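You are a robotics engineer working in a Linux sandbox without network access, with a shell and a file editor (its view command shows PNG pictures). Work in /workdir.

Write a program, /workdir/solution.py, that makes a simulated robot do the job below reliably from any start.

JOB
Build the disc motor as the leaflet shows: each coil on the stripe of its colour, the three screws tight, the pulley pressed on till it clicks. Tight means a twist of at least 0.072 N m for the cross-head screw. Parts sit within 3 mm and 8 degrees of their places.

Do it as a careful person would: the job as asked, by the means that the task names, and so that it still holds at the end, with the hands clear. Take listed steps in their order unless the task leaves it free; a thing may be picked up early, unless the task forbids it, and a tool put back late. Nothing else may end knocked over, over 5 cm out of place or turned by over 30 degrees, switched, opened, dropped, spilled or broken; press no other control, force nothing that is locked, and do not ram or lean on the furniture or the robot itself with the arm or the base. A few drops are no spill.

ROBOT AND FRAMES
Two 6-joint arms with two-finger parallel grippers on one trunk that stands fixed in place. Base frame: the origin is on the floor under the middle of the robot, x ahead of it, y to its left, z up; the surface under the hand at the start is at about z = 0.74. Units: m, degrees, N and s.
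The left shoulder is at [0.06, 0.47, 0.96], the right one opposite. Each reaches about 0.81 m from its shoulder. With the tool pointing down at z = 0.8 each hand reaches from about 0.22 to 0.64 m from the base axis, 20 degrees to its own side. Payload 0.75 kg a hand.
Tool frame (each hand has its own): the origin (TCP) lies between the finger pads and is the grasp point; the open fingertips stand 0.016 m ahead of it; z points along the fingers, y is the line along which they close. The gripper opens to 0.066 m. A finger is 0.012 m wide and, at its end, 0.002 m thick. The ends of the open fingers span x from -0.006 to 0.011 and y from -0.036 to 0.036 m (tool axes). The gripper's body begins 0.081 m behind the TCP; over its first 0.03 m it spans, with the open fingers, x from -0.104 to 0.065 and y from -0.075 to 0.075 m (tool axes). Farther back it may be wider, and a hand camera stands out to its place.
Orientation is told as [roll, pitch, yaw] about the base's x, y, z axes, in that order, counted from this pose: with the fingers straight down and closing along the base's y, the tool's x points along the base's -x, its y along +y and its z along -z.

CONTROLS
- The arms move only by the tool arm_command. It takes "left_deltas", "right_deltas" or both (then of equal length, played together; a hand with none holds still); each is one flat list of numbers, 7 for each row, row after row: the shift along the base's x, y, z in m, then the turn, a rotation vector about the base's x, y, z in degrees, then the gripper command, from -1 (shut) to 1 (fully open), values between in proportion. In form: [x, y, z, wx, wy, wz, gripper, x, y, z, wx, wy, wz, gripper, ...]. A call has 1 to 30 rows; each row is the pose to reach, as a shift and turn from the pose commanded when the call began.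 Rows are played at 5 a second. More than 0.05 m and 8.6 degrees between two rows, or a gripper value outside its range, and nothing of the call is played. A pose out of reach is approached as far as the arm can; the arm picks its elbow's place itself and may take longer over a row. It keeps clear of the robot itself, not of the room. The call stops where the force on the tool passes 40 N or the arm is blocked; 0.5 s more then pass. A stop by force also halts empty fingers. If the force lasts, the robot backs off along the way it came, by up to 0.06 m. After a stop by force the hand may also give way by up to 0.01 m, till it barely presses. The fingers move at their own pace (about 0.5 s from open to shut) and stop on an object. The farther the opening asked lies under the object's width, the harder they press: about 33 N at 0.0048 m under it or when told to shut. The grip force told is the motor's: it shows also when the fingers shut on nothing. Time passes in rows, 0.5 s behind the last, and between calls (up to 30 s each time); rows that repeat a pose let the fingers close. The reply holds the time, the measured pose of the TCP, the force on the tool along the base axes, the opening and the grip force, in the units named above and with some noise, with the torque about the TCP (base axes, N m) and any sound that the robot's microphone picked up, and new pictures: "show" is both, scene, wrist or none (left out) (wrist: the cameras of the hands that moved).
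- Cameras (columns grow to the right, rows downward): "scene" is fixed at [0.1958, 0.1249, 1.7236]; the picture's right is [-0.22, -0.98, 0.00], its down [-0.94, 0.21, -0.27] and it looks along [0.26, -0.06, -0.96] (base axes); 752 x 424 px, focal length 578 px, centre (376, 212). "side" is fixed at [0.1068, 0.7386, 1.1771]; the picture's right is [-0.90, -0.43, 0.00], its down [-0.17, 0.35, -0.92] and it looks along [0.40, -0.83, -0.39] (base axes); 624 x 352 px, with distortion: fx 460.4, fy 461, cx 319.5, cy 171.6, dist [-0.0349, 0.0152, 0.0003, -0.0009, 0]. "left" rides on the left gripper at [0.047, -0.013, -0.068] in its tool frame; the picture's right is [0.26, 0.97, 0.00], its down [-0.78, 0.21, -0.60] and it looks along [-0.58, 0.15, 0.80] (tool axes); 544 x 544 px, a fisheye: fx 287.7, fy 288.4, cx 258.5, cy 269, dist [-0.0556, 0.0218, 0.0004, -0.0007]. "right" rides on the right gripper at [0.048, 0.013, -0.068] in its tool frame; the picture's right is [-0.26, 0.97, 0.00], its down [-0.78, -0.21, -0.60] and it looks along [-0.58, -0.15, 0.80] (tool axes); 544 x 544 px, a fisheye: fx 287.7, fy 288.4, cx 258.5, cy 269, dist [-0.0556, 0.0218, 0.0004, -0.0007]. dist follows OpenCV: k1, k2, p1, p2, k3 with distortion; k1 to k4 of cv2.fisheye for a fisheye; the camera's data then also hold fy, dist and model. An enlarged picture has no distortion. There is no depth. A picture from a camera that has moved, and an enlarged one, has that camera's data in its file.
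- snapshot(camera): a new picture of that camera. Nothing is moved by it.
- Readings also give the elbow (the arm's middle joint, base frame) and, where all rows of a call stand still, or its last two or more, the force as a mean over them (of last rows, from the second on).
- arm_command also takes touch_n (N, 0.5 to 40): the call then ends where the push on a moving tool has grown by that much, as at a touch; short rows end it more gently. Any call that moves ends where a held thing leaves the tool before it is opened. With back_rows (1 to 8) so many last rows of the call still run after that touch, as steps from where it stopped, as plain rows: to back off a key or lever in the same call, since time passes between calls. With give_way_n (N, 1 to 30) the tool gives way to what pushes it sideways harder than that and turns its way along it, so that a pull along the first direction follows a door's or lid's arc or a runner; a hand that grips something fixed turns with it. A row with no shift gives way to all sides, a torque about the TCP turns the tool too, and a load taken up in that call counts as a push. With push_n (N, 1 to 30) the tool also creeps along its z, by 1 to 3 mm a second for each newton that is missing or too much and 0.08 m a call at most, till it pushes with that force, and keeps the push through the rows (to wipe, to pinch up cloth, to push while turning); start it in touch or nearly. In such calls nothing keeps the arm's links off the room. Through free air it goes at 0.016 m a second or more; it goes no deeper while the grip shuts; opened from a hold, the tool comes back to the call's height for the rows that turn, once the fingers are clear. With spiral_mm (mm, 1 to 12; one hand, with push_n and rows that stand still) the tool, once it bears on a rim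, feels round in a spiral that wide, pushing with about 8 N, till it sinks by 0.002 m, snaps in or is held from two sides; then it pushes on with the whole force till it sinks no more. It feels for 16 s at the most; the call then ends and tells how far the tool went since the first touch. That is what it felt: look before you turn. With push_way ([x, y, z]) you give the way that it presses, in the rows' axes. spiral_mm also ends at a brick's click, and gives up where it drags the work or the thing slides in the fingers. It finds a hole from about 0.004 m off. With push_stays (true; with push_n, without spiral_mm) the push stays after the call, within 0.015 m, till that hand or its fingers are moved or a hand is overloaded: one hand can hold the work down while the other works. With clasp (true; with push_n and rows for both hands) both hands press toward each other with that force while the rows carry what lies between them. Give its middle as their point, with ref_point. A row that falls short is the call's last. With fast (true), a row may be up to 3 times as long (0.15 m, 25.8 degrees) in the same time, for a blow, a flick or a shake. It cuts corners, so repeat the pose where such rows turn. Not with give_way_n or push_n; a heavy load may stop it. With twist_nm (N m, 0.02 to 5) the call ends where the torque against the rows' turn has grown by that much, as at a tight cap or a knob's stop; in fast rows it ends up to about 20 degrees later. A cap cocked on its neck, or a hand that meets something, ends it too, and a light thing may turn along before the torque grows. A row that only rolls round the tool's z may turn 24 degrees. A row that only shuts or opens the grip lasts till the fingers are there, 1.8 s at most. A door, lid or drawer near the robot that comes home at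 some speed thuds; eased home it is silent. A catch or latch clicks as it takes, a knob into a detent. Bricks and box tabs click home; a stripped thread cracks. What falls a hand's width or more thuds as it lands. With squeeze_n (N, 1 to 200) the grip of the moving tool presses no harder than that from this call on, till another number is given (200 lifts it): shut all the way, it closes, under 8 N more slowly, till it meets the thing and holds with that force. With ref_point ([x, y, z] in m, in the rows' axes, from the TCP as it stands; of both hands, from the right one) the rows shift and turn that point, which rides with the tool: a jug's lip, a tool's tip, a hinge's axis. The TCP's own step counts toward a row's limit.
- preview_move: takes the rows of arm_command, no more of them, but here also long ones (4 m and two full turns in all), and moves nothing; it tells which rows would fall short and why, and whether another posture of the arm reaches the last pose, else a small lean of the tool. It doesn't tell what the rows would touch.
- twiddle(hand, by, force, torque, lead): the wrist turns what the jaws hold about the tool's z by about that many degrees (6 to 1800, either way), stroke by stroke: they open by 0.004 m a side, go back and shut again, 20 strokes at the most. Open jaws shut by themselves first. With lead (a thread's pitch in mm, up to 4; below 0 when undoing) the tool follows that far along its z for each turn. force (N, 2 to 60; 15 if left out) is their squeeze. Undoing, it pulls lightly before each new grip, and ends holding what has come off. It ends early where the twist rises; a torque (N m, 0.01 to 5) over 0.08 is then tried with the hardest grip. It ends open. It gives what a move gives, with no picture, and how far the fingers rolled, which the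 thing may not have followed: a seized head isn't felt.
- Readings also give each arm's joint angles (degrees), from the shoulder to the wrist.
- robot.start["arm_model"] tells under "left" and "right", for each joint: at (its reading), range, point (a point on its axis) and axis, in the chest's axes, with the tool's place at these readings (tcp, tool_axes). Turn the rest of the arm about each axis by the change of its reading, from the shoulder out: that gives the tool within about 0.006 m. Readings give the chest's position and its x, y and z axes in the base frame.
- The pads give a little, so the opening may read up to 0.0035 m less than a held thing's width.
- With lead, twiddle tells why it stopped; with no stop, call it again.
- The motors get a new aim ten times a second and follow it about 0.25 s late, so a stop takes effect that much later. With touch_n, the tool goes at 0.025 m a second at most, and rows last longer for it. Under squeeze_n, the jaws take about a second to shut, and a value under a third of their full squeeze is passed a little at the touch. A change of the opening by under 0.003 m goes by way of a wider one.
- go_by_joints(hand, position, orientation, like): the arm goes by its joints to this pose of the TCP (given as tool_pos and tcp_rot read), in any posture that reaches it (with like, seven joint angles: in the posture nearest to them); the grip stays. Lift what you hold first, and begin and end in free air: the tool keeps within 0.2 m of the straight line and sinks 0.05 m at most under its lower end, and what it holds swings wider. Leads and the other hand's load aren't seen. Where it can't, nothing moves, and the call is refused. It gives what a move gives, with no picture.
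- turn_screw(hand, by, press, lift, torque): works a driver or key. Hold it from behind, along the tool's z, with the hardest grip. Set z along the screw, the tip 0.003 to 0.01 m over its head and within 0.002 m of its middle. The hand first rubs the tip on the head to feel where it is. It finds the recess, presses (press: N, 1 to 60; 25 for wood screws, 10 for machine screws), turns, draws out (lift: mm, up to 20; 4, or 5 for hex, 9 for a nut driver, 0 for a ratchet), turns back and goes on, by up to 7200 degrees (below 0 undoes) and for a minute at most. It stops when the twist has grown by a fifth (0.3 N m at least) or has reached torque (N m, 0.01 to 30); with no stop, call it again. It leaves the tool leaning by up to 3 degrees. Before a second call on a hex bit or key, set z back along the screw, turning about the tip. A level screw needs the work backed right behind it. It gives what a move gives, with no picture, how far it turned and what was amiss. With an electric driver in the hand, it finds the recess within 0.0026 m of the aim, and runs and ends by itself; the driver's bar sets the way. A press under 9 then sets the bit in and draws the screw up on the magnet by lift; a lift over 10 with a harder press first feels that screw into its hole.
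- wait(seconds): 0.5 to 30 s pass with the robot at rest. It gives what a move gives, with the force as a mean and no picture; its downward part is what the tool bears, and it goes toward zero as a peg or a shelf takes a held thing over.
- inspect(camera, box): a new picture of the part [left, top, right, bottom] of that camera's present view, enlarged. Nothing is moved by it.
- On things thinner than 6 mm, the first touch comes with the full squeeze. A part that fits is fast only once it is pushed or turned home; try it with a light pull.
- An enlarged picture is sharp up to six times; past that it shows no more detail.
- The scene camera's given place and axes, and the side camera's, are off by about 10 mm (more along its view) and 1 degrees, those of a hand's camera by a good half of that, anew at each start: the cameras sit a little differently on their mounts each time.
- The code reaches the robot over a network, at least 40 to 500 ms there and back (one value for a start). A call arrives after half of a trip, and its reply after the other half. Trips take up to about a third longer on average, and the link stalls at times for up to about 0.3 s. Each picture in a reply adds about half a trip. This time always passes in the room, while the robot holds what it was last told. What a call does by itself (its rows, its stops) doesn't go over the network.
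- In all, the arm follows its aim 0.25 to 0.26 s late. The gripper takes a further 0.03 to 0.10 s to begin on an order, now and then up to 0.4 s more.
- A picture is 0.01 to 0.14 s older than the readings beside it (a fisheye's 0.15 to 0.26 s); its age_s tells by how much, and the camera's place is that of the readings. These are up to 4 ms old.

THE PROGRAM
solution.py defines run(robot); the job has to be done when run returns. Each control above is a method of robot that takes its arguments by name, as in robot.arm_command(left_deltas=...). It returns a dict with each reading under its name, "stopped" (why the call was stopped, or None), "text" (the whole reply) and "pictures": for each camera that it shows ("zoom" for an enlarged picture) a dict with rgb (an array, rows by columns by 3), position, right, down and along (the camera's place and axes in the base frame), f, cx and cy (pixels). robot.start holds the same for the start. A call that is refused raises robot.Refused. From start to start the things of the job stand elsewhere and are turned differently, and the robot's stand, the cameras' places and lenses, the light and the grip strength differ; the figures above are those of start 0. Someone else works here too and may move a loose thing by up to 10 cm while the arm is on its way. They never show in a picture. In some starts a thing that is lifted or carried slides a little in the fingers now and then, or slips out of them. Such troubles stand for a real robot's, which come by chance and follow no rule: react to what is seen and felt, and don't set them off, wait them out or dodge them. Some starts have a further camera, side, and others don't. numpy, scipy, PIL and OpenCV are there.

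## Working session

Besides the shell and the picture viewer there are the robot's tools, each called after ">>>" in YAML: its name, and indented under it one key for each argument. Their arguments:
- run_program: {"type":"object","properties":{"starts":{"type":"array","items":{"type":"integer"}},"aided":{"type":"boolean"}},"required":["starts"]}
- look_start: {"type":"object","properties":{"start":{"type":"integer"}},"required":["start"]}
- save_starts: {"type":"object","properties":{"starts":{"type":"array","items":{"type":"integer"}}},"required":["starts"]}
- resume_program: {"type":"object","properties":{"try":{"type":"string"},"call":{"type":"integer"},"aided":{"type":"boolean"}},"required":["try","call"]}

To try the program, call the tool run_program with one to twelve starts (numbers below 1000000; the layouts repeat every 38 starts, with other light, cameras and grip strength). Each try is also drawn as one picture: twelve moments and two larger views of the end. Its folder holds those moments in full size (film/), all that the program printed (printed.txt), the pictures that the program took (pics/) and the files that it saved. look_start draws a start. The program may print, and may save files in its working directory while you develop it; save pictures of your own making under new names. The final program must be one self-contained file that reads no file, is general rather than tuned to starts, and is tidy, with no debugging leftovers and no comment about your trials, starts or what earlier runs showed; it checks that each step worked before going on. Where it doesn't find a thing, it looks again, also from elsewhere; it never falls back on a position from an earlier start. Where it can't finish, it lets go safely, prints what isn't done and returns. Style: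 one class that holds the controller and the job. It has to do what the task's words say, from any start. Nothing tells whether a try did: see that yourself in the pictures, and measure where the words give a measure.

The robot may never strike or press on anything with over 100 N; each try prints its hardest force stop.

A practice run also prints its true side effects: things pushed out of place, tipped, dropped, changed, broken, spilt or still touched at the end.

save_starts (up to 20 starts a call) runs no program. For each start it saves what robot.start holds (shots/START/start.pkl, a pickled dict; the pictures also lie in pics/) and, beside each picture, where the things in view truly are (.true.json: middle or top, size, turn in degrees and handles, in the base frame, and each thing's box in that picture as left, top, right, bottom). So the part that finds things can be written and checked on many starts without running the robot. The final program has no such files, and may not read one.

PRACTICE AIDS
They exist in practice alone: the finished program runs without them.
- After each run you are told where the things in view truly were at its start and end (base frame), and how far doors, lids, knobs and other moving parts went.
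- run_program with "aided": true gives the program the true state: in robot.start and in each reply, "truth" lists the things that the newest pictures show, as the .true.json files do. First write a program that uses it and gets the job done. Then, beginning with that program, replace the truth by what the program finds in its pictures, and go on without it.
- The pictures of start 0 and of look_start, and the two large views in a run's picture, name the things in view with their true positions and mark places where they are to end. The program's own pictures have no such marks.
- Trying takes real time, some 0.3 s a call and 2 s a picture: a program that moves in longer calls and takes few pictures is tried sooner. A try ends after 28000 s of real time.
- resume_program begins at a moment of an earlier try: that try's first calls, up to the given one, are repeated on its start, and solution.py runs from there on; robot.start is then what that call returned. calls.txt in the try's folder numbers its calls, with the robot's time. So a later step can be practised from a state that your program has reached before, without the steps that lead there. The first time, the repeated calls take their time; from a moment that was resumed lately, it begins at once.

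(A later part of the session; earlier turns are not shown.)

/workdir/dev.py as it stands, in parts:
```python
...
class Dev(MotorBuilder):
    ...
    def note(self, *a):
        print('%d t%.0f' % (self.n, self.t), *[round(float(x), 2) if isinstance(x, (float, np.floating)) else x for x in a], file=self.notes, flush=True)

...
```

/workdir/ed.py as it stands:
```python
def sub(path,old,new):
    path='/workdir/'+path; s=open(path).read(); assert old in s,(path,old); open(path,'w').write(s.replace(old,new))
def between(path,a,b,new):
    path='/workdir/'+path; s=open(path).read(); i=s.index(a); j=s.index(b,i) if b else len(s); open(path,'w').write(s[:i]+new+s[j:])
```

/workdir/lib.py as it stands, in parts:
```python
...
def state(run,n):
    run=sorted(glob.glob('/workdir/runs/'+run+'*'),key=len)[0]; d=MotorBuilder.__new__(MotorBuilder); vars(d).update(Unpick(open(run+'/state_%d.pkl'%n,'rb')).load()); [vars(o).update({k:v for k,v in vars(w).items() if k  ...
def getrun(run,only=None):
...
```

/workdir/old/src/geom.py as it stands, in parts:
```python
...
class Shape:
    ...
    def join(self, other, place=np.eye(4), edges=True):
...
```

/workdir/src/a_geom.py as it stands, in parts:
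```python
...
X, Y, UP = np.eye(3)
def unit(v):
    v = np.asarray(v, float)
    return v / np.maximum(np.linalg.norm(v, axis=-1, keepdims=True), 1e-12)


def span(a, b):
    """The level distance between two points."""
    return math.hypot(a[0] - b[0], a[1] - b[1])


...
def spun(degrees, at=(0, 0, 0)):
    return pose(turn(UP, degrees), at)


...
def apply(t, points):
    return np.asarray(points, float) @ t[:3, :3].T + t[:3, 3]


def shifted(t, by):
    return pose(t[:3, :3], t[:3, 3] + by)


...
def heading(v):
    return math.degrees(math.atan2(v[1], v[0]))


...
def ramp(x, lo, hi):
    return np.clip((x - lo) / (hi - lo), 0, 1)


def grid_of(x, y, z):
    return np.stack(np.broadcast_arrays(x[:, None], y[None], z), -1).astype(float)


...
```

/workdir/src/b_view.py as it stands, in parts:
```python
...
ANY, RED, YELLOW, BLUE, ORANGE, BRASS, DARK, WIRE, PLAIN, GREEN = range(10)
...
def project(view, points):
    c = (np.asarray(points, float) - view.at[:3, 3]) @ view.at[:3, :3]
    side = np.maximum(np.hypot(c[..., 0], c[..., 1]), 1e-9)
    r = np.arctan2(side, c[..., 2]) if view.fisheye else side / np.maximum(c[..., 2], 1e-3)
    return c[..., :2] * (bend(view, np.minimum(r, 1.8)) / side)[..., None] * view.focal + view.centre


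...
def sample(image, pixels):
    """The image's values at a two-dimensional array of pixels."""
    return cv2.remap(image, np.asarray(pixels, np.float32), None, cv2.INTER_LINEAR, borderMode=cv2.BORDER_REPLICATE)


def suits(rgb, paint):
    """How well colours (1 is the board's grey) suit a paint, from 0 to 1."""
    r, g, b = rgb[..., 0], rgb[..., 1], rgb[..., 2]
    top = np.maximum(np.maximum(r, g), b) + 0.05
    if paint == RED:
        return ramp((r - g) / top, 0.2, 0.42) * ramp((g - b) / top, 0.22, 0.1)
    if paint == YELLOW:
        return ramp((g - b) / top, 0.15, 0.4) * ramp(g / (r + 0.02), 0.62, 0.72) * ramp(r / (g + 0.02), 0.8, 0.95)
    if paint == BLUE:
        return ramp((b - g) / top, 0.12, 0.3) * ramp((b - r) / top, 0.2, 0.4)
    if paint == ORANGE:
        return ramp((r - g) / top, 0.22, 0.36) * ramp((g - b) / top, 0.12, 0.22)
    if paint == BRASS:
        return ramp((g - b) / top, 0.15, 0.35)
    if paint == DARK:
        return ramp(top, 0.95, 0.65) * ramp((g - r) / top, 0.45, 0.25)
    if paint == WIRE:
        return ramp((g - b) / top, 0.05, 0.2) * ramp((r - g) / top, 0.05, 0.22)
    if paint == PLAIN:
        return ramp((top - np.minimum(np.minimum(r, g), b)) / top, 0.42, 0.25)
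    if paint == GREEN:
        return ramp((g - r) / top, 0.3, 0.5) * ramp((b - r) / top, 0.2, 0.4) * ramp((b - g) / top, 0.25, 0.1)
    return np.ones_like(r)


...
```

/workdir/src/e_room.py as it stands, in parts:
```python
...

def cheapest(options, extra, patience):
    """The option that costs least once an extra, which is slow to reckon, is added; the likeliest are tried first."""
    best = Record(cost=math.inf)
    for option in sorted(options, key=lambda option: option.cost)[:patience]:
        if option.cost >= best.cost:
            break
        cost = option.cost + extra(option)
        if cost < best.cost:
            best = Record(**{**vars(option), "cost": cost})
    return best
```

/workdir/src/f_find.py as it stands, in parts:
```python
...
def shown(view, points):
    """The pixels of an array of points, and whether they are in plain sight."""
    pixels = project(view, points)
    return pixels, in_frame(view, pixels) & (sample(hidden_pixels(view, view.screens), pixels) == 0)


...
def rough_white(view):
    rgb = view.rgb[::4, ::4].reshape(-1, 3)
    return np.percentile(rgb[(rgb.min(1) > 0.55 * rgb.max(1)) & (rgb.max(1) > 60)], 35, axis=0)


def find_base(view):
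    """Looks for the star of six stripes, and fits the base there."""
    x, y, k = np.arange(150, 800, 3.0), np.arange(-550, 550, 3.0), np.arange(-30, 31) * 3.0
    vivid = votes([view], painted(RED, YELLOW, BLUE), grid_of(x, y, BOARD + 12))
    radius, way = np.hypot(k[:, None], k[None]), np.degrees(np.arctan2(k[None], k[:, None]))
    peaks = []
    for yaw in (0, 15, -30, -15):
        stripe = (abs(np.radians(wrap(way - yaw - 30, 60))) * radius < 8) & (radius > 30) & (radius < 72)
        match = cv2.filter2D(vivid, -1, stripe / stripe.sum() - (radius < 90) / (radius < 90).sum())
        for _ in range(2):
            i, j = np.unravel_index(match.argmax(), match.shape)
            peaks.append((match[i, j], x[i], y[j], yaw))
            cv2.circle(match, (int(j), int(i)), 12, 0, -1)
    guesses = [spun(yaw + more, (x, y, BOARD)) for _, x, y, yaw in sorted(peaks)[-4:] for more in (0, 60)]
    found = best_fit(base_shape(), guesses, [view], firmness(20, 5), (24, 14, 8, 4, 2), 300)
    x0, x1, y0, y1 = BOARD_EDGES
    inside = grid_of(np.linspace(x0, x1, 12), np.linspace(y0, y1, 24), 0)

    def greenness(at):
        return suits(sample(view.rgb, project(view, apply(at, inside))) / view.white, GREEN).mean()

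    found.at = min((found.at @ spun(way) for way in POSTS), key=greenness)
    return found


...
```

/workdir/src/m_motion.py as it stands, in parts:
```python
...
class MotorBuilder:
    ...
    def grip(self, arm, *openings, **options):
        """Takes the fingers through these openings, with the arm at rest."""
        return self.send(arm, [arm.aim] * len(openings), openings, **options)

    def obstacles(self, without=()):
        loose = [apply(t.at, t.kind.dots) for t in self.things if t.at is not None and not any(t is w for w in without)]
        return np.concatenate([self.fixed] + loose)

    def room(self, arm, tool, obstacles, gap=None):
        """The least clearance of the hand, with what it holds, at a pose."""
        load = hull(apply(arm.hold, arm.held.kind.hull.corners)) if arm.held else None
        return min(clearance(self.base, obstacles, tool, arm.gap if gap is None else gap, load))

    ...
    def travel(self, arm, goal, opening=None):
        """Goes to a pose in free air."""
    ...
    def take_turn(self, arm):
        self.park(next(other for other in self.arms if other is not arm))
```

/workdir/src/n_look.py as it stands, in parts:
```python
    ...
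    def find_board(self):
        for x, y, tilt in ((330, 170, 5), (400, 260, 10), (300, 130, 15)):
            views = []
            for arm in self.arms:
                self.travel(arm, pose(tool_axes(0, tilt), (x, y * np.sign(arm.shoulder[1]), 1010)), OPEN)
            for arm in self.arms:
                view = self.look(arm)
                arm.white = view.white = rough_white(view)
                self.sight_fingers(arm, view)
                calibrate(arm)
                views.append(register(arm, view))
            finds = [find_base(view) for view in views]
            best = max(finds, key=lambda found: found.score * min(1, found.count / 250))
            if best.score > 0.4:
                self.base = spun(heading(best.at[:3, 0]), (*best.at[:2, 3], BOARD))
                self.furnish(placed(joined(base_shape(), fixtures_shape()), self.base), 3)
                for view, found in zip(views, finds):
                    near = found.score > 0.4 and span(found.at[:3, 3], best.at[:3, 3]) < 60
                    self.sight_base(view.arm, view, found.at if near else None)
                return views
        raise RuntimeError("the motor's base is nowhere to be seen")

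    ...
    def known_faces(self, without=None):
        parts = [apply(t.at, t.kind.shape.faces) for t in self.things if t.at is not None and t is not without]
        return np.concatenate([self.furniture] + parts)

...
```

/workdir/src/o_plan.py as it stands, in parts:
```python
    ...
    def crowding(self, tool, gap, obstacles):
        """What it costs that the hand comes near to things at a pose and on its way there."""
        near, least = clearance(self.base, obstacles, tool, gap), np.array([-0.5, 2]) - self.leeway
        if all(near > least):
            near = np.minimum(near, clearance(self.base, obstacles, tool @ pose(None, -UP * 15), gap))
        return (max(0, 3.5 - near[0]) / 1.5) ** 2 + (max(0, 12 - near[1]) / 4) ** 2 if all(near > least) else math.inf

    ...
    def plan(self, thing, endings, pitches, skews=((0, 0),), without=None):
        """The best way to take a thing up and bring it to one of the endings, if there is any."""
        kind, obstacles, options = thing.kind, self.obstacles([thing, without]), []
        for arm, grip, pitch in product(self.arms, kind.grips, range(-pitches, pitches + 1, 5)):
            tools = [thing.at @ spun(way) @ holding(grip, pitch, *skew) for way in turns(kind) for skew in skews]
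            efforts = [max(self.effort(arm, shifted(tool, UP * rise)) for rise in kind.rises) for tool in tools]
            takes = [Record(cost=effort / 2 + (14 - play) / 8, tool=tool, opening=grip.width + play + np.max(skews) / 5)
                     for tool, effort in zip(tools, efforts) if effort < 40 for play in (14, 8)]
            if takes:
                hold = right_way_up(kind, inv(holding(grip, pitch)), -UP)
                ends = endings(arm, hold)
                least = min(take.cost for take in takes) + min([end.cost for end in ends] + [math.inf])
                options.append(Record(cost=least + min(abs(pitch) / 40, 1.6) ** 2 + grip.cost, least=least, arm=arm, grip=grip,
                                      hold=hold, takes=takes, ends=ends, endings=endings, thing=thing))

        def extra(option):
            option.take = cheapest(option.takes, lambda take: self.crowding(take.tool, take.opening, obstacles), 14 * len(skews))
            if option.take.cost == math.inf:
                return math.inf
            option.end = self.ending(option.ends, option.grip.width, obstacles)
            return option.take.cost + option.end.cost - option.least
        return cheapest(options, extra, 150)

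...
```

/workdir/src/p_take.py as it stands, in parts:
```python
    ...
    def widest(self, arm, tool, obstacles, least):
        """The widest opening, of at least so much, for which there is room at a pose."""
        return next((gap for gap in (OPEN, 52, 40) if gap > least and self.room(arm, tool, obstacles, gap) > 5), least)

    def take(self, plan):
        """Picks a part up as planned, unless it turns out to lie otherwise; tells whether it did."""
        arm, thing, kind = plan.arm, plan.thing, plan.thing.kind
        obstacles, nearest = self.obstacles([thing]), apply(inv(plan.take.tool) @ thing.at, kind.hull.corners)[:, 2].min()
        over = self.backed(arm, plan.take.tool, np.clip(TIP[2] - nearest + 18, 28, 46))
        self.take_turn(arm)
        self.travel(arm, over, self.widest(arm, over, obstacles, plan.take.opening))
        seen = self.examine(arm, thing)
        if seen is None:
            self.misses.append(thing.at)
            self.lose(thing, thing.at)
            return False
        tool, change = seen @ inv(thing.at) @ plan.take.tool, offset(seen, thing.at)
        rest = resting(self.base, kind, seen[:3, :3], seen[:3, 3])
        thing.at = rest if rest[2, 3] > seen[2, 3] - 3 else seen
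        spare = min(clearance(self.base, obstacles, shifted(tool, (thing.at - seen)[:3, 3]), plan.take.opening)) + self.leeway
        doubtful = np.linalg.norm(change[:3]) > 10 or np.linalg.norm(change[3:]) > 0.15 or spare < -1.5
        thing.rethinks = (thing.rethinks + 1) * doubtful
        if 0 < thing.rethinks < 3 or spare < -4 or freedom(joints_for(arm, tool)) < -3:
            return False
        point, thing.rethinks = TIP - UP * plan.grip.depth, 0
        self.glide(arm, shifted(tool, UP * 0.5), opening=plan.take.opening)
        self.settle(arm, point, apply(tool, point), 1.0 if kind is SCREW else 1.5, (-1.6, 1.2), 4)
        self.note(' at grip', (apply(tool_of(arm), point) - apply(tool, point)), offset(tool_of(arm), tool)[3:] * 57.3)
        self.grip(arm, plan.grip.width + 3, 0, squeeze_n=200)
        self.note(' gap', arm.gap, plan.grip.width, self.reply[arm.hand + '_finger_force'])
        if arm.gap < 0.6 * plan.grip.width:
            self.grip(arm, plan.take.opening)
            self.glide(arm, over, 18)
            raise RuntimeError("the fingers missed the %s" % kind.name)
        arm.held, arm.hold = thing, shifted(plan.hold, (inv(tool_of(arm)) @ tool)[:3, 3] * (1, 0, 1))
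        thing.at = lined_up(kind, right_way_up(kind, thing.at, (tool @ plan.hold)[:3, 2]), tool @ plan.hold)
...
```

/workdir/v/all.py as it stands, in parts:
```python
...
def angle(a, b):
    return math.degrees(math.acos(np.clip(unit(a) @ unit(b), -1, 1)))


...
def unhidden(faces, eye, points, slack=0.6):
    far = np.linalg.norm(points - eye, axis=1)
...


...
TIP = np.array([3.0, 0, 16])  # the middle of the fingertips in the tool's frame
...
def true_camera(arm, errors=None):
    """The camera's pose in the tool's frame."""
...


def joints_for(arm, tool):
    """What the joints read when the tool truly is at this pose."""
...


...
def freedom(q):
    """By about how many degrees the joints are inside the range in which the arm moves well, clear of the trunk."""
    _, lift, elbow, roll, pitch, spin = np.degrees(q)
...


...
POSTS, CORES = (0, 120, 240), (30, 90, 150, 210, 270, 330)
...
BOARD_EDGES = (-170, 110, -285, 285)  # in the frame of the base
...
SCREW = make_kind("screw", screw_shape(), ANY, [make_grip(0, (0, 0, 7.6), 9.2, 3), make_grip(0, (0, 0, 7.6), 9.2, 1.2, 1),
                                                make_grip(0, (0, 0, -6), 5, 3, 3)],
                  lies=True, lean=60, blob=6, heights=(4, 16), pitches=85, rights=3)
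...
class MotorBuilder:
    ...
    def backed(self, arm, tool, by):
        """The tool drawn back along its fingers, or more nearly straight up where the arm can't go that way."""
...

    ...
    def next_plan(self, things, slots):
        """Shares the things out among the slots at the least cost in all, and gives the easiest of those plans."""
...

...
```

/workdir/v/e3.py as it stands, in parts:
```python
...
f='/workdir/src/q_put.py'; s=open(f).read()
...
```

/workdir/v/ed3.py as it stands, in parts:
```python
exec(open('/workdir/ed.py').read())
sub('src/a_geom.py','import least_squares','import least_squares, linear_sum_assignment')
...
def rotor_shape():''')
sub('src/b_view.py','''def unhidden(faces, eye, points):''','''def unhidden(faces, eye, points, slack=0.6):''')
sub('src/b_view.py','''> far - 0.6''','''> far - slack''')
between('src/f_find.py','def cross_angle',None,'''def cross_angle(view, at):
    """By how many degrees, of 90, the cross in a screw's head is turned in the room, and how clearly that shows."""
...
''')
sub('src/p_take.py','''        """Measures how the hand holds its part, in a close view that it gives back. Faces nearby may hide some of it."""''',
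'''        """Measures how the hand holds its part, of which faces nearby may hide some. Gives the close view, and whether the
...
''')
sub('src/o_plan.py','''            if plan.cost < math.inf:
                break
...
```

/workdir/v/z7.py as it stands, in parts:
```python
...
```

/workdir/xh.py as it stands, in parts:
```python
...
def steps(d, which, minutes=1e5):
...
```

View /workdir/v/a.png

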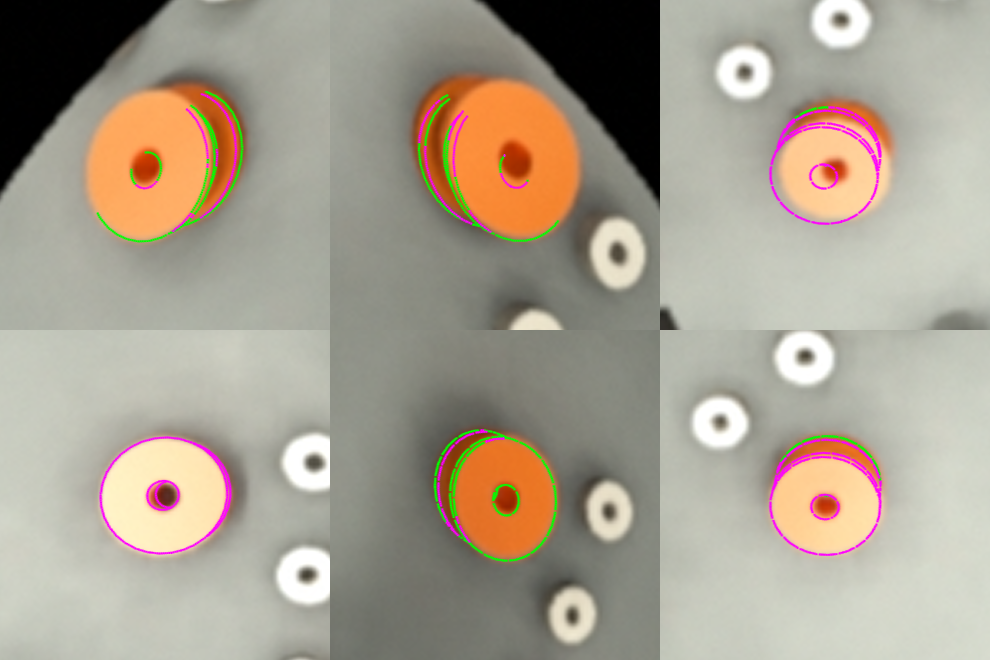

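```bash
cd /workdir; cat > v/e1.py <<'E'
exec(open('/workdir/ed.py').read())
sub('src/b_view.py',"""        return ramp((r - g) / top, 0.22, 0.36) * ramp((g - b) / top, 0.12, 0.22)
""","""        in_glare = ramp(b, 0.5, 0.75) * ramp(r, 1.1, 1.25) * ramp((r - g) / top, -0.05, 0.05) * ramp((g - b) / top, 0.07, 0.13)
        return np.maximum(ramp((r - g) / top, 0.22, 0.36) * ramp((g - b) / top, 0.12, 0.22), in_glare)
""")
sub('src/f_find.py',"""    def greenness(at):
        return suits(sample(view.rgb, project(view, apply(at, inside))) / view.white, GREEN).mean()
""","""    def greenness(at):
        pixels, seen = shown(view, apply(at, inside))
        return np.where(seen, suits(sample(view.rgb, pixels) / view.white, GREEN), 0.15).mean()
""")
sub('src/e_room.py',"""def cheapest(""","""def hiding(obstacles, thing):
    \"\"\"Gives whether the obstacles round a thing hide it from an eye.\"\"\"
    ways = obstacles - thing.at[:3, 3]
    far = np.linalg.norm(ways, axis=1)
    near = (far > thing.kind.radius) & (far < 130)
    ways = ways[near] / np.sqrt(far[near, None] ** 2 - 4 ** 2)
    return lambda eye: (ways @ unit(eye - thing.at[:3, 3]) > 1).any()


def cheapest(""")
sub('src/o_plan.py',"""        def extra(option):
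            option.take = cheapest(option.takes, lambda take: self.crowding(take.tool, take.opening, obstacles), 14 * len(skews))
""","""        def extra(option):
            def hindrance(take):
                return self.crowding(take.tool, take.opening, obstacles) + 8 * hidden(apply(take.tool, option.arm.camera[:3, 3] - UP * 30))
            option.take = cheapest(option.takes, hindrance, 14 * len(skews))
""")
sub('src/o_plan.py',"""        kind, obstacles, options = thing.kind, self.obstacles([thing, without]), []
""","""        kind, obstacles, options = thing.kind, self.obstacles([thing, without]), []
        hidden = hiding(obstacles, thing)
""")
sub('src/p_take.py',"""    def take(self, plan):""","""    def lookout(self, arm, thing, over, obstacles, gap):
        \"\"\"The pose nearest to the one over a thing, and turned the same, from which the camera can see it.\"\"\"
        hidden = hiding(obstacles, thing)
        for shift in sorted(product(range(-60, 61, 20), range(-60, 61, 20), range(0, 91, 30)), key=np.linalg.norm):
            tool = shifted(over, shift)
            if not hidden(apply(tool, true_camera(arm)[:3, 3])):
                if not any(shift) or freedom(joints_for(arm, tool)) > 0 and self.room(arm, tool, obstacles, gap) > 5:
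                    return tool
        return over

    def take(self, plan):""")
sub('src/p_take.py',"""        self.take_turn(arm)
        self.travel(arm, over, self.widest(arm, over, obstacles, plan.take.opening))
        seen""","""        gap = self.widest(arm, over, obstacles, plan.take.opening)
        lookout = self.lookout(arm, thing, over, obstacles, gap)
        self.note(' lookout', (lookout - over)[:3, 3])
        self.take_turn(arm)
        self.travel(arm, lookout, gap)
        seen""")
sub('src/p_take.py',"""        point, thing.rethinks = TIP - UP * plan.grip.depth, 0
""","""        point, thing.rethinks = TIP - UP * plan.grip.depth, 0
        if span(lookout[:3, 3], over[:3, 3]) + lookout[2, 3] > over[2, 3] + 1:
            self.travel(arm, over, gap)
""")
E
python3 v/e1.py; grep -n "def span" -A3 src/a_geom.py; grep -n "def shifted" -A3 src/a_geom.py; grep -n "def travel" -A22 src/m_motion.py;  grep -n "PLAN screw\|examine.*screw\|found screw" runs/038_start65/notes.txt | head -24 | cut -c1-200; ls runs/038_start65 | grep state | tr '\n' ' '
cat > v/z8.py <<'E'
exec(open('/workdir/lib.py').read())
for s in (60,54,55,56,57,58,59,61,62,63,65,71):
    L=getrun('038_start%d'%s,range(0,8)); out=[]
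    x0, x1, y0, y1 = BOARD_EDGES
    inside = grid_of(np.linspace(x0, x1, 12), np.linspace(y0, y1, 24), 0)
    for v in L.views[:2]:
        v.white=rough_white(v); f=find_base(v); g=[]
        for way in POSTS:
            pixels, seen = shown(v, apply(f.at@spun(way), inside)); gg=suits(sample(v.rgb, pixels) / v.white, GREEN); g.append('%.2f/%.2f'%(gg[seen].mean(),seen.mean()))
        out.append('%s %.2f %d yaw %.0f %s'%(v.hand,f.score,f.count,heading(f.at[:3,0]),' '.join(g)))
    print(s,' | '.join(out),flush=True)
E
python3 v/z8.py & python3 v/z7.py | grep -v "^ \["; wait
```

```text
25:def span(a, b):
26-    """The level distance between two points."""
27-    return math.hypot(a[0] - b[0], a[1] - b[1])
28-
54:def shifted(t, by):
55-    return pose(t[:3, :3], t[:3, 3] + by)
56-
57-
176:    def travel(self, arm, goal, opening=None):
177-        """Goes to a pose in free air."""
178-        for _ in range(3):
179-            reply = self.play(arm, self.eased(arm, self.route(arm, goal, max(arm.gap, opening or 0)), 38), opening)
180-            if reply["stopped"]:
181-                raise RuntimeError("the %s arm was stopped on its way: %s" % (arm.hand, reply["stopped"]))
182-            self.take_over(arm)
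183-            if np.linalg.norm(offset(tool_of(arm), goal)[:3]) < 12:
184-                return
185-            self.note('ASTRAY', offset(tool_of(arm), goal) * DEG)
186-        raise RuntimeError("the %s arm doesn't get where it should" % arm.hand)
187-
188-    def park(self, arm):
189-        """Takes an arm out of the other's way."""
190-        side = np.sign(arm.shoulder[1])
191-        goal = pose(tool_axes(0, 0), (400, side * 490, 980))
192-        if span(tool_of(arm)[:3, 3], goal[:3, 3]) > 50:
193-            self.travel(arm, goal)
194-
195-    def take_turn(self, arm):
196-        self.park(next(other for other in self.arms if other is not arm))
197-
41:55 t96 found screwdriver [-115. -235.   48.] [-0.  0.  1.]
54:55 t96 found screw [106.  21.   9.] [-0. -0.  1.]
55:55 t96 found screw [-167.  -82.   10.] [-0.  0.  1.]
56:55 t96 found screw [-187.  149.    1.] [-0. -0.  1.]
336:439 t832 PLAN screw right 0.0 [-167.  -82.   10.] tilt 0 w 9.2 [ 48. -55. 105.  -1.  37.  -0.] [ 38. -44.  72.  -1.  60.  -5.] the screw at 240 degrees
337:442 t850 examine 2 screw right 0.89 160 [ 1.48 -0.04  0.03] [ 0. -0.  1.]
360:465 t881 PLAN screw right 0.24 [-187.  149.    1.] tilt 0 w 9.2 [ 66. -32.  63.  -1.  46.   3.] [ 47. -37.  58.  -1.  56.   5.] the screw at 120 degrees
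361:468 t892 examine 2 screw right 0.87 166 [ 0.42 -0.44 -0.17] [-0. -0.  1.]
384:491 t922 PLAN screw right 6.03 [106.  21.   9.] tilt 0 w 9.2 [ 37. -20.  40.  -3.  48.   9.] [ 36. -36.  59.   4.  45. -10.] the screw at 0 degrees
385:494 t929 examine 2 screw right 0.0 0 [0. 0. 0.] [-0. -0.  1.]
386:494 t929 examine 0.8 screw right 0.33 25 [1.74 8.31 0.11] [0. 0. 1.]
387:494 t929 examine 3.0 screw right 0.0 0 [0. 0. 0.] [-0. -0.  1.]
389:500 t939 found screw [107.  21.   9.] [-0. -0.  1.]
391:500 t939 PLAN screw right 6.68 [107.  21.   9.] tilt 0 w 9.2 [ 36. -20.  40.  -3.  48.   9.] [ 36. -36.  59.   4.  45. -10.] the screw at 0 degrees
392:503 t948 examine 2 screw right 0.0 0 [0. 0. 0.] [-0. -0.  1.]
393:503 t948 examine 0.8 screw right 0.0 0 [-9. -3.  0.] [-0. -0.  1.]
394:503 t948 examine 3.0 screw right 0.0 0 [0. 0. 0.] [-0. -0.  1.]
396:535 t1001 found screw [-78.  25.   5.] [-0.65 -0.63  0.43]
398:535 t1001 PLAN screw right 12.19 [-78.  25.   5.] tilt 64 w 9.2 [ 56. -44.  94. -50.  22.  41.] [ 24. -33.  61.  46.  51.  91.] the screw at 0 degrees
399:540 t1022 examine 2 screw right 0.26 107 [ 2.2  -0.35 -1.46] [-0.52 -0.75  0.42]
400:540 t1022 examine 0.8 screw right 0.44 70 [-0.67 -3.79 -3.65] [-0.37 -0.51  0.78]
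401:540 t1022 examine 3.0 screw right 0.38 91 [ 0.56 -1.38  2.63] [-0.28  0.74  0.61]
403:540 t1022 PLAN screw right 4.59 [-79.  21.   9.] tilt 39 w 9.2 [ 51. -44.  87. -10.  30.  -9.] [  43.  -36.   61.  -23.   47. -123.] the screw at 0 degrees
404:543 t1029 examine 2 screw right 0.16 139 [-0.07  0.44  2.39] [-0.43 -0.47  0.77]
state_103.pkl state_119.pkl state_147.pkl state_163.pkl state_192.pkl state_208.pkl state_236.pkl state_260.pkl state_276.pkl state_317.pkl state_340.pkl state_356.pkl state_386.pkl state_418.pkl state_439.pkl state_465.pkl state_491.pkl state_494.pkl state_500.pkl state_503.pkl state_535.pkl state_540.pkl state_543.pkl state_549.pkl state_55.pkl state_552.pkl state_558.pkl state_562.pkl state_565.pkl state_571.pkl state_574.pkl state_580.pkl state_583.pkl state_590.pkl state_597.pkl state_600.pkl state_608.pkl state_611.pkl state_617.pkl state_622.pkl state_628.pkl state_634.pkl state_78.pkl 60 right 0.73 428 yaw -3 0.01/0.79 0.21/0.93 0.24/0.90
54 right 0.72 436 yaw 3 0.01/0.83 0.19/0.85 0.20/0.88
55 right 0.64 336 yaw 4 0.01/0.82 0.19/0.74 0.16/0.77
56 right 0.74 254 yaw -0 0.01/0.77 0.19/0.69 0.15/0.73
57 right 0.76 366 yaw 5 0.02/0.79 0.20/0.77 0.23/0.82
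58 right 0.60 215 yaw 1 0.04/0.75 0.21/0.69 0.19/0.70
59 right 0.67 373 yaw -1 0.01/0.79 0.17/0.79 0.15/0.81
61 right 0.75 429 yaw -0 0.01/0.77 0.15/0.88 0.15/0.93
62 right 0.77 424 yaw -3 0.03/0.78 0.17/0.88 0.20/0.91
63 right 0.50 304 yaw 2 0.03/0.79 0.19/0.75 0.23/0.80
65 right 0.76 348 yaw -2 0.02/0.76 0.17/0.77 0.19/0.82
71 right 0.76 421 yaw 2 0.05/0.82 0.20/0.80 0.21/0.82
[465.41 -80.7  749.  ]
[ 388.14 -222.57  749.  ] 0.7264476645722839 [[   1.      0.01    0.    386.65]
right 0.776399553512124 [ 386.83 -221.93  756.98] [-0. -0.  1.] 0.8794977039885615
right 0.7222241454882699 [ 386.99 -221.15  756.91] [ 0. -0.  1.] 0.82916644489761
left 0.7148769245210045 [ 386.46 -223.06  756.9 ] [0. 0. 1.] 0.8349608771889265
[ 386.14 -222.67  749.  ] 0.765513725935555 [[   1.     -0.02   -0.    386.81]
right 0.76409599279896 [ 386.75 -222.66  757.29] [-0. -0.  1.] 0.7813814244440748
right 0.8055807983224841 [ 386.72 -223.5   756.84] [ 0. -0.  1.] 0.9154862037850273
right 0.7690208228336187 [ 386.79 -222.58  757.09] [-0. -0.  1.] 0.8815493273397941
```

```bash
cd /workdir; cat > v/e2.py <<'E'
exec(open('/workdir/ed.py').read())
sub('src/p_take.py',"""        if span(lookout[:3, 3], over[:3, 3]) + lookout[2, 3] > over[2, 3] + 1:
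""","""        if not np.allclose(lookout, over):
""")
sub('src/n_look.py',"found.score * min(1, found.count / 250))","found.score * min(1, found.count / 400))")
E
python3 v/e2.py; sed -i 's/range(0,8)/range(0,14)/' v/z8.py; python3 v/z8.py &
cat > v/z9.py <<'E'
exec(open('/workdir/lib.py').read())
for run,n in (('038_start65',491),):
    d=state(run,n); slots=[s for s in d.steps[5] if s.thing is None]; things=[t for t in d.things if t.kind is SCREW and not t.fitted]
    t0=time.time(); plan=d.next_plan(things,slots); print(time.time()-t0,plan.cost,plan.arm.hand,np.degrees(joints_for(plan.arm,plan.take.tool)).round(),np.degrees(joints_for(plan.arm,plan.end.tool)).round(),plan.end.slot and plan.end.slot.name, plan.grip.depth)
    arm,thing=plan.arm,plan.thing; ob=d.obstacles([thing]); over=d.backed(arm,plan.take.tool,28); t0=time.time(); lo=d.lookout(arm,thing,over,ob,40); print((lo-over)[:3,3],time.time()-t0)
    eye=apply(lo,true_camera(arm)[:3,3]); print(unhidden(d.known_faces(thing),eye,apply(thing.at,np.array([[0,0,z] for z in (-9,-5,0,5,9.)]))))
E
python3 v/z9.py; wait;  grep -n "PLAN screw\|examine.*screw\|found screw\|at grip\|SETB" runs/038_start58/notes.txt | sed -n 14,80p | cut -c1-200
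```

```text
60 right 0.73 428 yaw -3 0.01/0.79 0.21/0.93 0.24/0.90 | left 0.77 390 yaw -1 0.02/0.30 0.00/0.11 0.10/0.29
54 right 0.72 436 yaw 3 0.01/0.83 0.19/0.85 0.20/0.88 | left 0.73 419 yaw -4 0.01/0.53 0.09/0.28 0.11/0.47
55 right 0.64 336 yaw 4 0.01/0.82 0.19/0.74 0.16/0.77 | left 0.69 236 yaw 2 0.04/0.65 0.23/0.49 0.19/0.53
56 right 0.74 254 yaw -0 0.01/0.77 0.19/0.69 0.15/0.73 | left 0.73 245 yaw 0 0.00/0.59 0.19/0.43 0.17/0.51
57 right 0.76 366 yaw 5 0.02/0.79 0.20/0.77 0.23/0.82 | left 0.67 210 yaw 5 0.02/0.47 0.05/0.28 0.17/0.41
58 right 0.60 215 yaw 1 0.04/0.75 0.21/0.69 0.19/0.70 | left 0.36 314 yaw 2 0.00/0.59 0.14/0.40 0.15/0.50
59 right 0.67 373 yaw -1 0.01/0.79 0.17/0.79 0.15/0.81 | left 0.73 290 yaw 1 0.01/0.42 0.11/0.19 0.14/0.38
61 right 0.75 429 yaw -0 0.01/0.77 0.15/0.88 0.15/0.93 | left 0.69 249 yaw 2 0.00/0.35 0.08/0.12 0.14/0.32
62 right 0.77 424 yaw -3 0.03/0.78 0.17/0.88 0.20/0.91 | left 0.53 396 yaw 117 0.00/0.14 0.11/0.33 0.13/0.36
63 right 0.50 304 yaw 2 0.03/0.79 0.19/0.75 0.23/0.80 | left 0.68 300 yaw 1 0.00/0.54 0.11/0.33 0.13/0.47
65 right 0.76 348 yaw -2 0.02/0.76 0.17/0.77 0.19/0.82 | left 0.73 338 yaw -3 0.04/0.53 0.15/0.30 0.14/0.48
71 right 0.76 421 yaw 2 0.05/0.82 0.20/0.80 0.21/0.82 | left 0.71 426 yaw -5 0.01/0.57 0.09/0.32 0.13/0.50
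20.421040773391724 14.030348765402609 right [ 37. -20.  40.  -3.  48.   9.] [ 36. -36.  59.   4.  45. -10.] the screw at 0 degrees 3
[20. 20.  0.] 0.024953365325927734
[ True  True  True  True  True]
293:357 t669  at grip [-0.21 -0.7   2.46] [-0.48 -0.19  0.53]
300:373 t708  at grip [ 0.14 -0.59 -0.29] [-0.2  -0.11 -0.15]
307:388 t740  at grip [0.36 0.   0.91] [-0.12  0.15  0.24]
337:422 t782  at grip [ 0.59 -0.67 -0.94] [-0.58 -0.23 -0.24]
362:445 t852 SETBACK RuntimeError('no grip is found for the sleeve') 
371:454 t902 SETBACK RuntimeError('no grip is found for the sleeve') 
384:470 t972  at grip [-0.46 -0.89  1.15] [ 0.15 -0.44 -0.42]
391:484 t1008  at grip [ 0.58 -0.24  0.31] [ 0.09 -0.19 -0.24]
410:508 t1043  at grip [-0.39  0.27  0.05] [-0.04  0.19  0.21]
426:528 t1069 PLAN screw right 0.02 [-188. -146.    0.] tilt 0 w 9.2 [ 49. -56. 111.  -1.  32.   7.] [ 43. -39.  61.  -1.  65.  -2.] the screw at 240 degrees
427:531 t1085 examine 2 screw right 0.81 157 [-0.46  0.26  0.75] [-0. -0.  1.]
428:532 t1088  at grip [ 0.22 -0.45  0.66] [-0.2   0.06  0.22]
445:549 t1110 PLAN screw right 1.02 [-178.  -87.    1.] tilt 0 w 9.2 [  46.  -51.  102.   22.   37. -102.] [ 51. -33.  51.  -3.  54.   7.] the screw at 120 degrees
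446:552 t1123 examine 2 screw right 0.89 167 [-0.78 -0.26  0.32] [-0.  0.  1.]
448:554 t1127  at grip [ 0.26 -0.01 -0.01] [-0.23 -0.09 -0.06]
469:575 t1158 PLAN screw right 6.55 [106.  -6.  10.] tilt 0 w 9.2 [ 27. -15.  38.  42.  52.  97.] [ 32. -34.  64.  44.  36. 106.] the screw at 0 degrees
470:578 t1169 examine 2 screw right 0.2 158 [ 1.33 -4.64  0.2 ] [-0. -0.  1.]
471:578 t1169 examine 0.8 screw right 0.24 154 [-3.98 -9.43 -0.14] [-0. -0.  1.]
472:578 t1169 examine 3.0 screw right 0.24 157 [ -3.1    1.16 -17.66] [-0.53 -0.49  0.7 ]
474:585 t1186 found screw [ 96. -12.   2.] [-0.87 -0.43  0.23]
476:585 t1186 SETBACK RuntimeError('no grip is found for the screw') 
478:591 t1228 found screw [ 96. -12.   2.] [-0.88 -0.42  0.22]
480:591 t1228 PLAN screw right 34.3 [ 96. -12.   2.] tilt 77 w 9.2 [ 29. -27.  68.  70.  24.  96.] [ 36. -37.  65.  25.  30. -43.] the screw at 0 degrees
481:594 t1263 examine 2 screw right 0.64 158 [-0.87 -1.92  2.12] [-0.89 -0.43  0.18]
482:594 t1263 examine 0.8 screw right 0.64 159 [-0.84 -1.7   1.73] [-0.89 -0.43  0.18]
483:594 t1263 examine 3.0 screw right 0.64 157 [-0.89 -1.93  2.13] [-0.88 -0.43  0.19]
488:599 t1271  at grip [ 3.98 -1.65  3.46] [ 0.84  1.66 -2.1 ]
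490:602 t1275 SETBACK RuntimeError('the fingers missed the screw') 
492:602 t1275 PLAN screw right 27.31 [ 95. -14.   4.] tilt 79 w 9.2 [ 29. -19.  44.  35.  49.  -7.] [ 24. -25.  62.  80.  55.  62.] the screw at 0 degrees
493:605 t1302 examine 2 screw right -0.01 155 [ 0.46 -0.67  1.14] [-0.87 -0.49  0.01]
494:605 t1302 examine 0.8 screw right 0.02 158 [-0.16 10.25  2.5 ] [-0.87 -0.44  0.23]
495:605 t1302 examine 3.0 screw right 0.28 157 [0.71 3.7  5.88] [ 0. -0.  1.]
497:611 t1316 found screw [107.   7.   2.] [-0.85  0.47  0.22]
499:611 t1316 PLAN screw right 73.8 [107.   7.   2.] tilt 77 w 9.2 [ 33. -15.  35.  22.  48.  55.] [ 56. -41.  82.  -7.  49. 121.] [-145.  -40.    5.]
500:614 t1338 examine 2 screw right 0.67 158 [0.82 0.67 0.48] [-0.85  0.46  0.26]
501:614 t1338 examine 0.8 screw right 0.68 157 [0.84 0.69 0.43] [-0.85  0.46  0.26]
502:614 t1338 examine 3.0 screw right 0.68 157 [0.84 0.7  0.4 ] [-0.85  0.46  0.27]
507:619 t1346  at grip [2.53 0.63 4.29] [-0.32  0.54 -0.79]
509:622 t1350 SETBACK RuntimeError('the fingers missed the screw') 
511:622 t1350 PLAN screw right 70.46 [107.   8.   3.] tilt 74 w 9.2 [ 34. -16.  36.  19.  46.  59.] [ 59. -40.  79. -12.  53. 126.] [-145.  -40.    5.]
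512:625 t1369 examine 2 screw right 0.2 43 [-0.93  5.63  0.31] [-0.87  0.36  0.33]
513:625 t1369 examine 0.8 screw right 0.35 61 [0.78 6.67 0.71] [-0.88  0.39  0.26]
514:625 t1369 examine 3.0 screw right 0.35 65 [ 2.28  6.62 -0.51] [-0.84  0.45  0.3 ]
516:631 t1385 found screw [118.  14.  -2.] [-0.43  0.75  0.5 ]
518:631 t1385 SETBACK RuntimeError('no grip is found for the screw') 
520:637 t1427 found screw [120.  16.  -7.] [-0.31  0.94  0.12]
522:637 t1427 SETBACK RuntimeError('no grip is found for the screw') 
524:644 t1471 found screw [120.  16.  -6.] [-0.21  0.95  0.24]
526:644 t1471 PLAN screw right 98.08 [120.  16.  -6.] tilt 76 w 5 [ 29. -13.  39.  46.  40.  90.] [ 44. -44.  92.  29.  39.  82.] [-145.  -40.    5.]
527:647 t1508 examine 2 screw right 0.67 141 [ 0.04 -1.01  1.97] [-0.16  0.97  0.16]
528:647 t1508 examine 0.8 screw right 0.67 140 [ 0.07 -0.63  1.32] [-0.16  0.97  0.17]
529:647 t1508 examine 3.0 screw right 0.67 141 [ 0.06 -0.71  1.47] [-0.16  0.97  0.17]
534:652 t1515  at grip [ 4.98 -2.13  5.72] [-0.02 -0.73  0.01]
536:655 t1519 SETBACK RuntimeError('the fingers missed the screw') 
538:655 t1519 PLAN screw right 102.91 [120.  15.  -5.] tilt 80 w 5 [ 31. -19.  51.  49.  25.  69.] [ 44. -44.  92.  29.  39.  82.] [-145.  -40.    5.]
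539:658 t1535 examine 2 screw right -0.0 141 [-2.77  2.12 -0.6 ] [-0.24  0.96 -0.15]
540:658 t1535 examine 0.8 screw right 0.19 130 [-6.93  0.88  1.09] [-0.07  0.97  0.25]
541:658 t1535 examine 3.0 screw right 0.15 133 [-1.17 -3.82  8.13] [-0.96 -0.02 -0.26]
543:665 t1554 found screw [142.   8.  -5.] [0.71 0.62 0.33]
545:665 t1554 PLAN screw right 63.78 [142.   8.  -5.] tilt 71 w 9.2 [ 31. -12.  32.  26.  38. 154.] [  2. -26.  54.  -1.  70.   3.] [  95. -380.   -4.]
546:668 t1576 examine 2 screw right 0.68 120 [-0.39 -0.76 -0.42] [0.75 0.64 0.17]
548:668 t1576 PLAN screw right 69.85 [142.   8.  -5.] tilt 79 w 9.2 [ 32. -13.  35.  27.  34. 156.] [  2. -22.  46.  -0.  78.   3.] [  95. -380.   -3.]
549:671 t1591 examine 2 screw right 0.7 129 [ 0.   -0.1  -0.14] [0.75 0.63 0.18]
554:676 t1598  at grip [0.35 0.62 1.88] [-0.66  0.17 -0.2 ]
559:686 t1618 PLAN screw right 16.96 [  95. -380.   -4.] tilt 90 w 9.2 [  3. -43.  90.  -4.  20.   2.] [ 21. -13.  39.  73.  73.  67.] the screw at 0 degrees
560:689 t1634 examine 2 screw right 0.54 158 [0.55 0.41 0.44] [-1.   -0.01  0.  ]
561:689 t1634 examine 0.8 screw right 0.54 160 [0.56 0.41 0.43] [-1.   -0.01  0.  ]
```

```bash
cd /workdir; cat > v/e3.py <<'E'
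exec(open('/workdir/ed.py').read())
sub('src/f_find.py',"""    def greenness(at):
        pixels, seen = shown(view, apply(at, inside))
        return np.where(seen, suits(sample(view.rgb, pixels) / view.white, GREEN), 0.15).mean()
""","""    def doubt(at):
        \"\"\"How much table shows where the board should be, and how far the board would be turned away from the robot.\"\"\"
        pixels, seen = shown(view, apply(at, inside))
        return np.where(seen, suits(sample(view.rgb, pixels) / view.white, GREEN), 0.1).mean() + angle(at[:3, 0], X) / 1500
""")
sub('src/f_find.py',"key=greenness","key=doubt")
E
python3 v/e3.py; (P=1 STEPS='[5,6,7]' timeout 250 python3 v/mock.py 037_start49 530 > v/m1.txt 2>&1 &  P=1 STEPS='[0,1,2,3,4]' timeout 250 python3 v/mock.py 037_start46 55 > v/m2.txt 2>&1; wait); grep -c . v/m1.txt v/m2.txt; grep -i "PLAN\|lookout\|setback\|error" v/m1.txt v/m2.txt | cut -c1-170 | head -70; tail -3 v/m1.txt v/m2.txt
```

```text
v/m1.txt:10
v/m2.txt:21
v/m1.txt:PLAN screw right 0.09688317734451385 [-188.  -68.    2.] tilt 0 w 9.2 [ 57. -48.  96.  -6.  41. -39.] [ 44. -38.  61.  -7.  66. -34.] the screw at 240 degrees
v/m1.txt:PLAN screw right 1.344488166933072 [ -83. -137.    9.] tilt 0 w 9.2 [ 32. -46.  92.  18.  45. -98.] [ 51. -32.  52.  -5.  53. -13.] the screw at 120 degrees
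v/m1.txt:PLAN screw left 24.176937156826206 [123.  44.   1.] tilt 0 w 9.2 [-43. -12.  36.   1.  15.  -2.] [-45. -21.  41. -29.  23.  35.] the screw at 0 degrees
v/m1.txt:PLAN driver right 2.42852249585198 35.5 [   5.  -81.  137.   20.   44. -120.] 19.999999999999993
v/m1.txt:PLAN bearing right 0.4871085041775972 [-65. 115.  13.] tilt 0 w 30 [ 63. -38.  75. -10.  56. -13.] [ 47. -53.  88. -11.  58.  45.] the upper bearing
v/m1.txt:PLAN pulley left 9.181386427964735 [-168.  165.    0.] tilt 0 w 32 [-74. -30.  60.  -1.  64. -31.] [-69. -30.  57.   1.  62.   6.] [-105.  160.    9.]
v/m1.txt:PLAN pulley right 0.08068794932421215 [-105.  160.    8.] tilt 0 w 32 [ 69. -34.  68. -10.  59.  -6.] [ 47. -54.  87. -10.  60.   0.] the pulley
v/m2.txt:PLAN bearing right 1.9696674372127108 [-125.  115.   13.] tilt 0 w 30 [ 61. -24.  46.  -2.  57.   3.] [ 45. -28.  52.  -5.  54.  15.] the lower bearing
v/m2.txt:PLAN blue coil right 0.22637257218567494 [ -50. -163.   10.] tilt 0 w 23.8 [ 34. -45.  87.  -2.  46. -16.] [ 46. -29.  53.  -1.  65. -76.] the blue coil at 210 d
v/m2.txt:PLAN red coil left 5.6606779623788634 [117. 324.   2.] tilt 0 w 23.8 [-26. -26.  53.  14.  52. -40.] [-53. -46.  91.   1.  37.   9.] [-145.  180.   10.]
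v/m2.txt:PLAN red coil right 3.1672720551843785 [-145.  180.    9.] tilt 0 w 26 [ 70. -18.  39. -21.  50.  46.] [ 41. -27.  52.  23.  49. -64.] the red coil at 90 degrees
v/m2.txt:PLAN yellow coil left 6.6130311259525385 [173. 253.   0.] tilt 0 w 23.8 [-30. -17.  40.  19.  42. -31.] [-49. -47.  92. -15.  35.  54.] [-145.  180.   12.]
v/m2.txt:PLAN yellow coil right 2.168635275095749 [-145.  180.    9.] tilt 0 w 23.8 [ 62. -20.  42.  15.  46. -41.] [ 38. -34.  66.  14.  34. -35.] the yellow coil at 330
v/m2.txt:PLAN blue coil left 7.979143374145552 [ 49. 229.  10.] tilt 0 w 26 [-34. -21.  40.   3.  72. -87.] [-53. -42.  81.   3.  52.   7.] [-145.  180.    9.]
v/m2.txt:PLAN blue coil right 4.957863968057744 [-145.  180.    9.] tilt 0 w 27.9 [ 63. -22.  45.  10.  42. -27.] [ 50. -22.  41. -26.  58.  69.] the blue coil at 30 degr
v/m2.txt:PLAN yellow coil left 12.449313320973804 [119. 126.   6.] tilt 25 w 23.8 [-43. -13.  31.  27.  44. 131.] [-38. -23.  57. -32.  88. -41.] [-145.  180.   12.]
v/m2.txt:PLAN yellow coil right 3.645951618061405 [-145.  180.    9.] tilt 0 w 27.9 [ 65. -19.  38.  -1.  49.  -4.] [ 42. -29.  54.  20.  57. -81.] the yellow coil at 150
v/m2.txt:PLAN red coil right 44.62132151445455 [136. -51.   5.] tilt 90 w 27.9 [  37.  -14.   33.  -18.   49. -135.] [  3. -30.  65.  -1.  79.  -1.] [  15. -380.    5.]
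v/m2.txt:PLAN red coil right 15.744783827246287 [  15. -380.    5.] tilt 89 w 27.9 [  3. -49. 100.  -2.  27.   1.] [ -5. -22.  58.  27.  94.  29.] [  -5. -340.    6.]
v/m2.txt:PLAN red coil right 0.27966799411457244 [  -5. -340.    0.] tilt 0 w 23.8 [  7. -47.  95.   6.  40. -87.] [ 43. -30.  54.  -5.  61.  42.] the red coil at 270 deg
v/m2.txt:PLAN rotor left 5.069062693349456 [-74. 310.  22.] tilt 0 w 7.6 [-20. -38.  73. -28.  84. 139.] [-51. -26.  45. -10.  33.  19.] the rotor
v/m2.txt:PLAN sleeve left 6.137567968075755 [100. 266.   6.] tilt 0 w 18 [-18. -25.  57. -40.  51.  90.] [-54. -22.  39.  10.  40. -12.] the sleeve
v/m2.txt:PLAN plate right 0.07338214773626098 [  25. -190.   14.] tilt 0 w 15.8 [ 22. -44.  86.   3.  43. -43.] [ 43. -36.  58.   0.  61. -20.] the plate
tail: option used in invalid context -- 3
```

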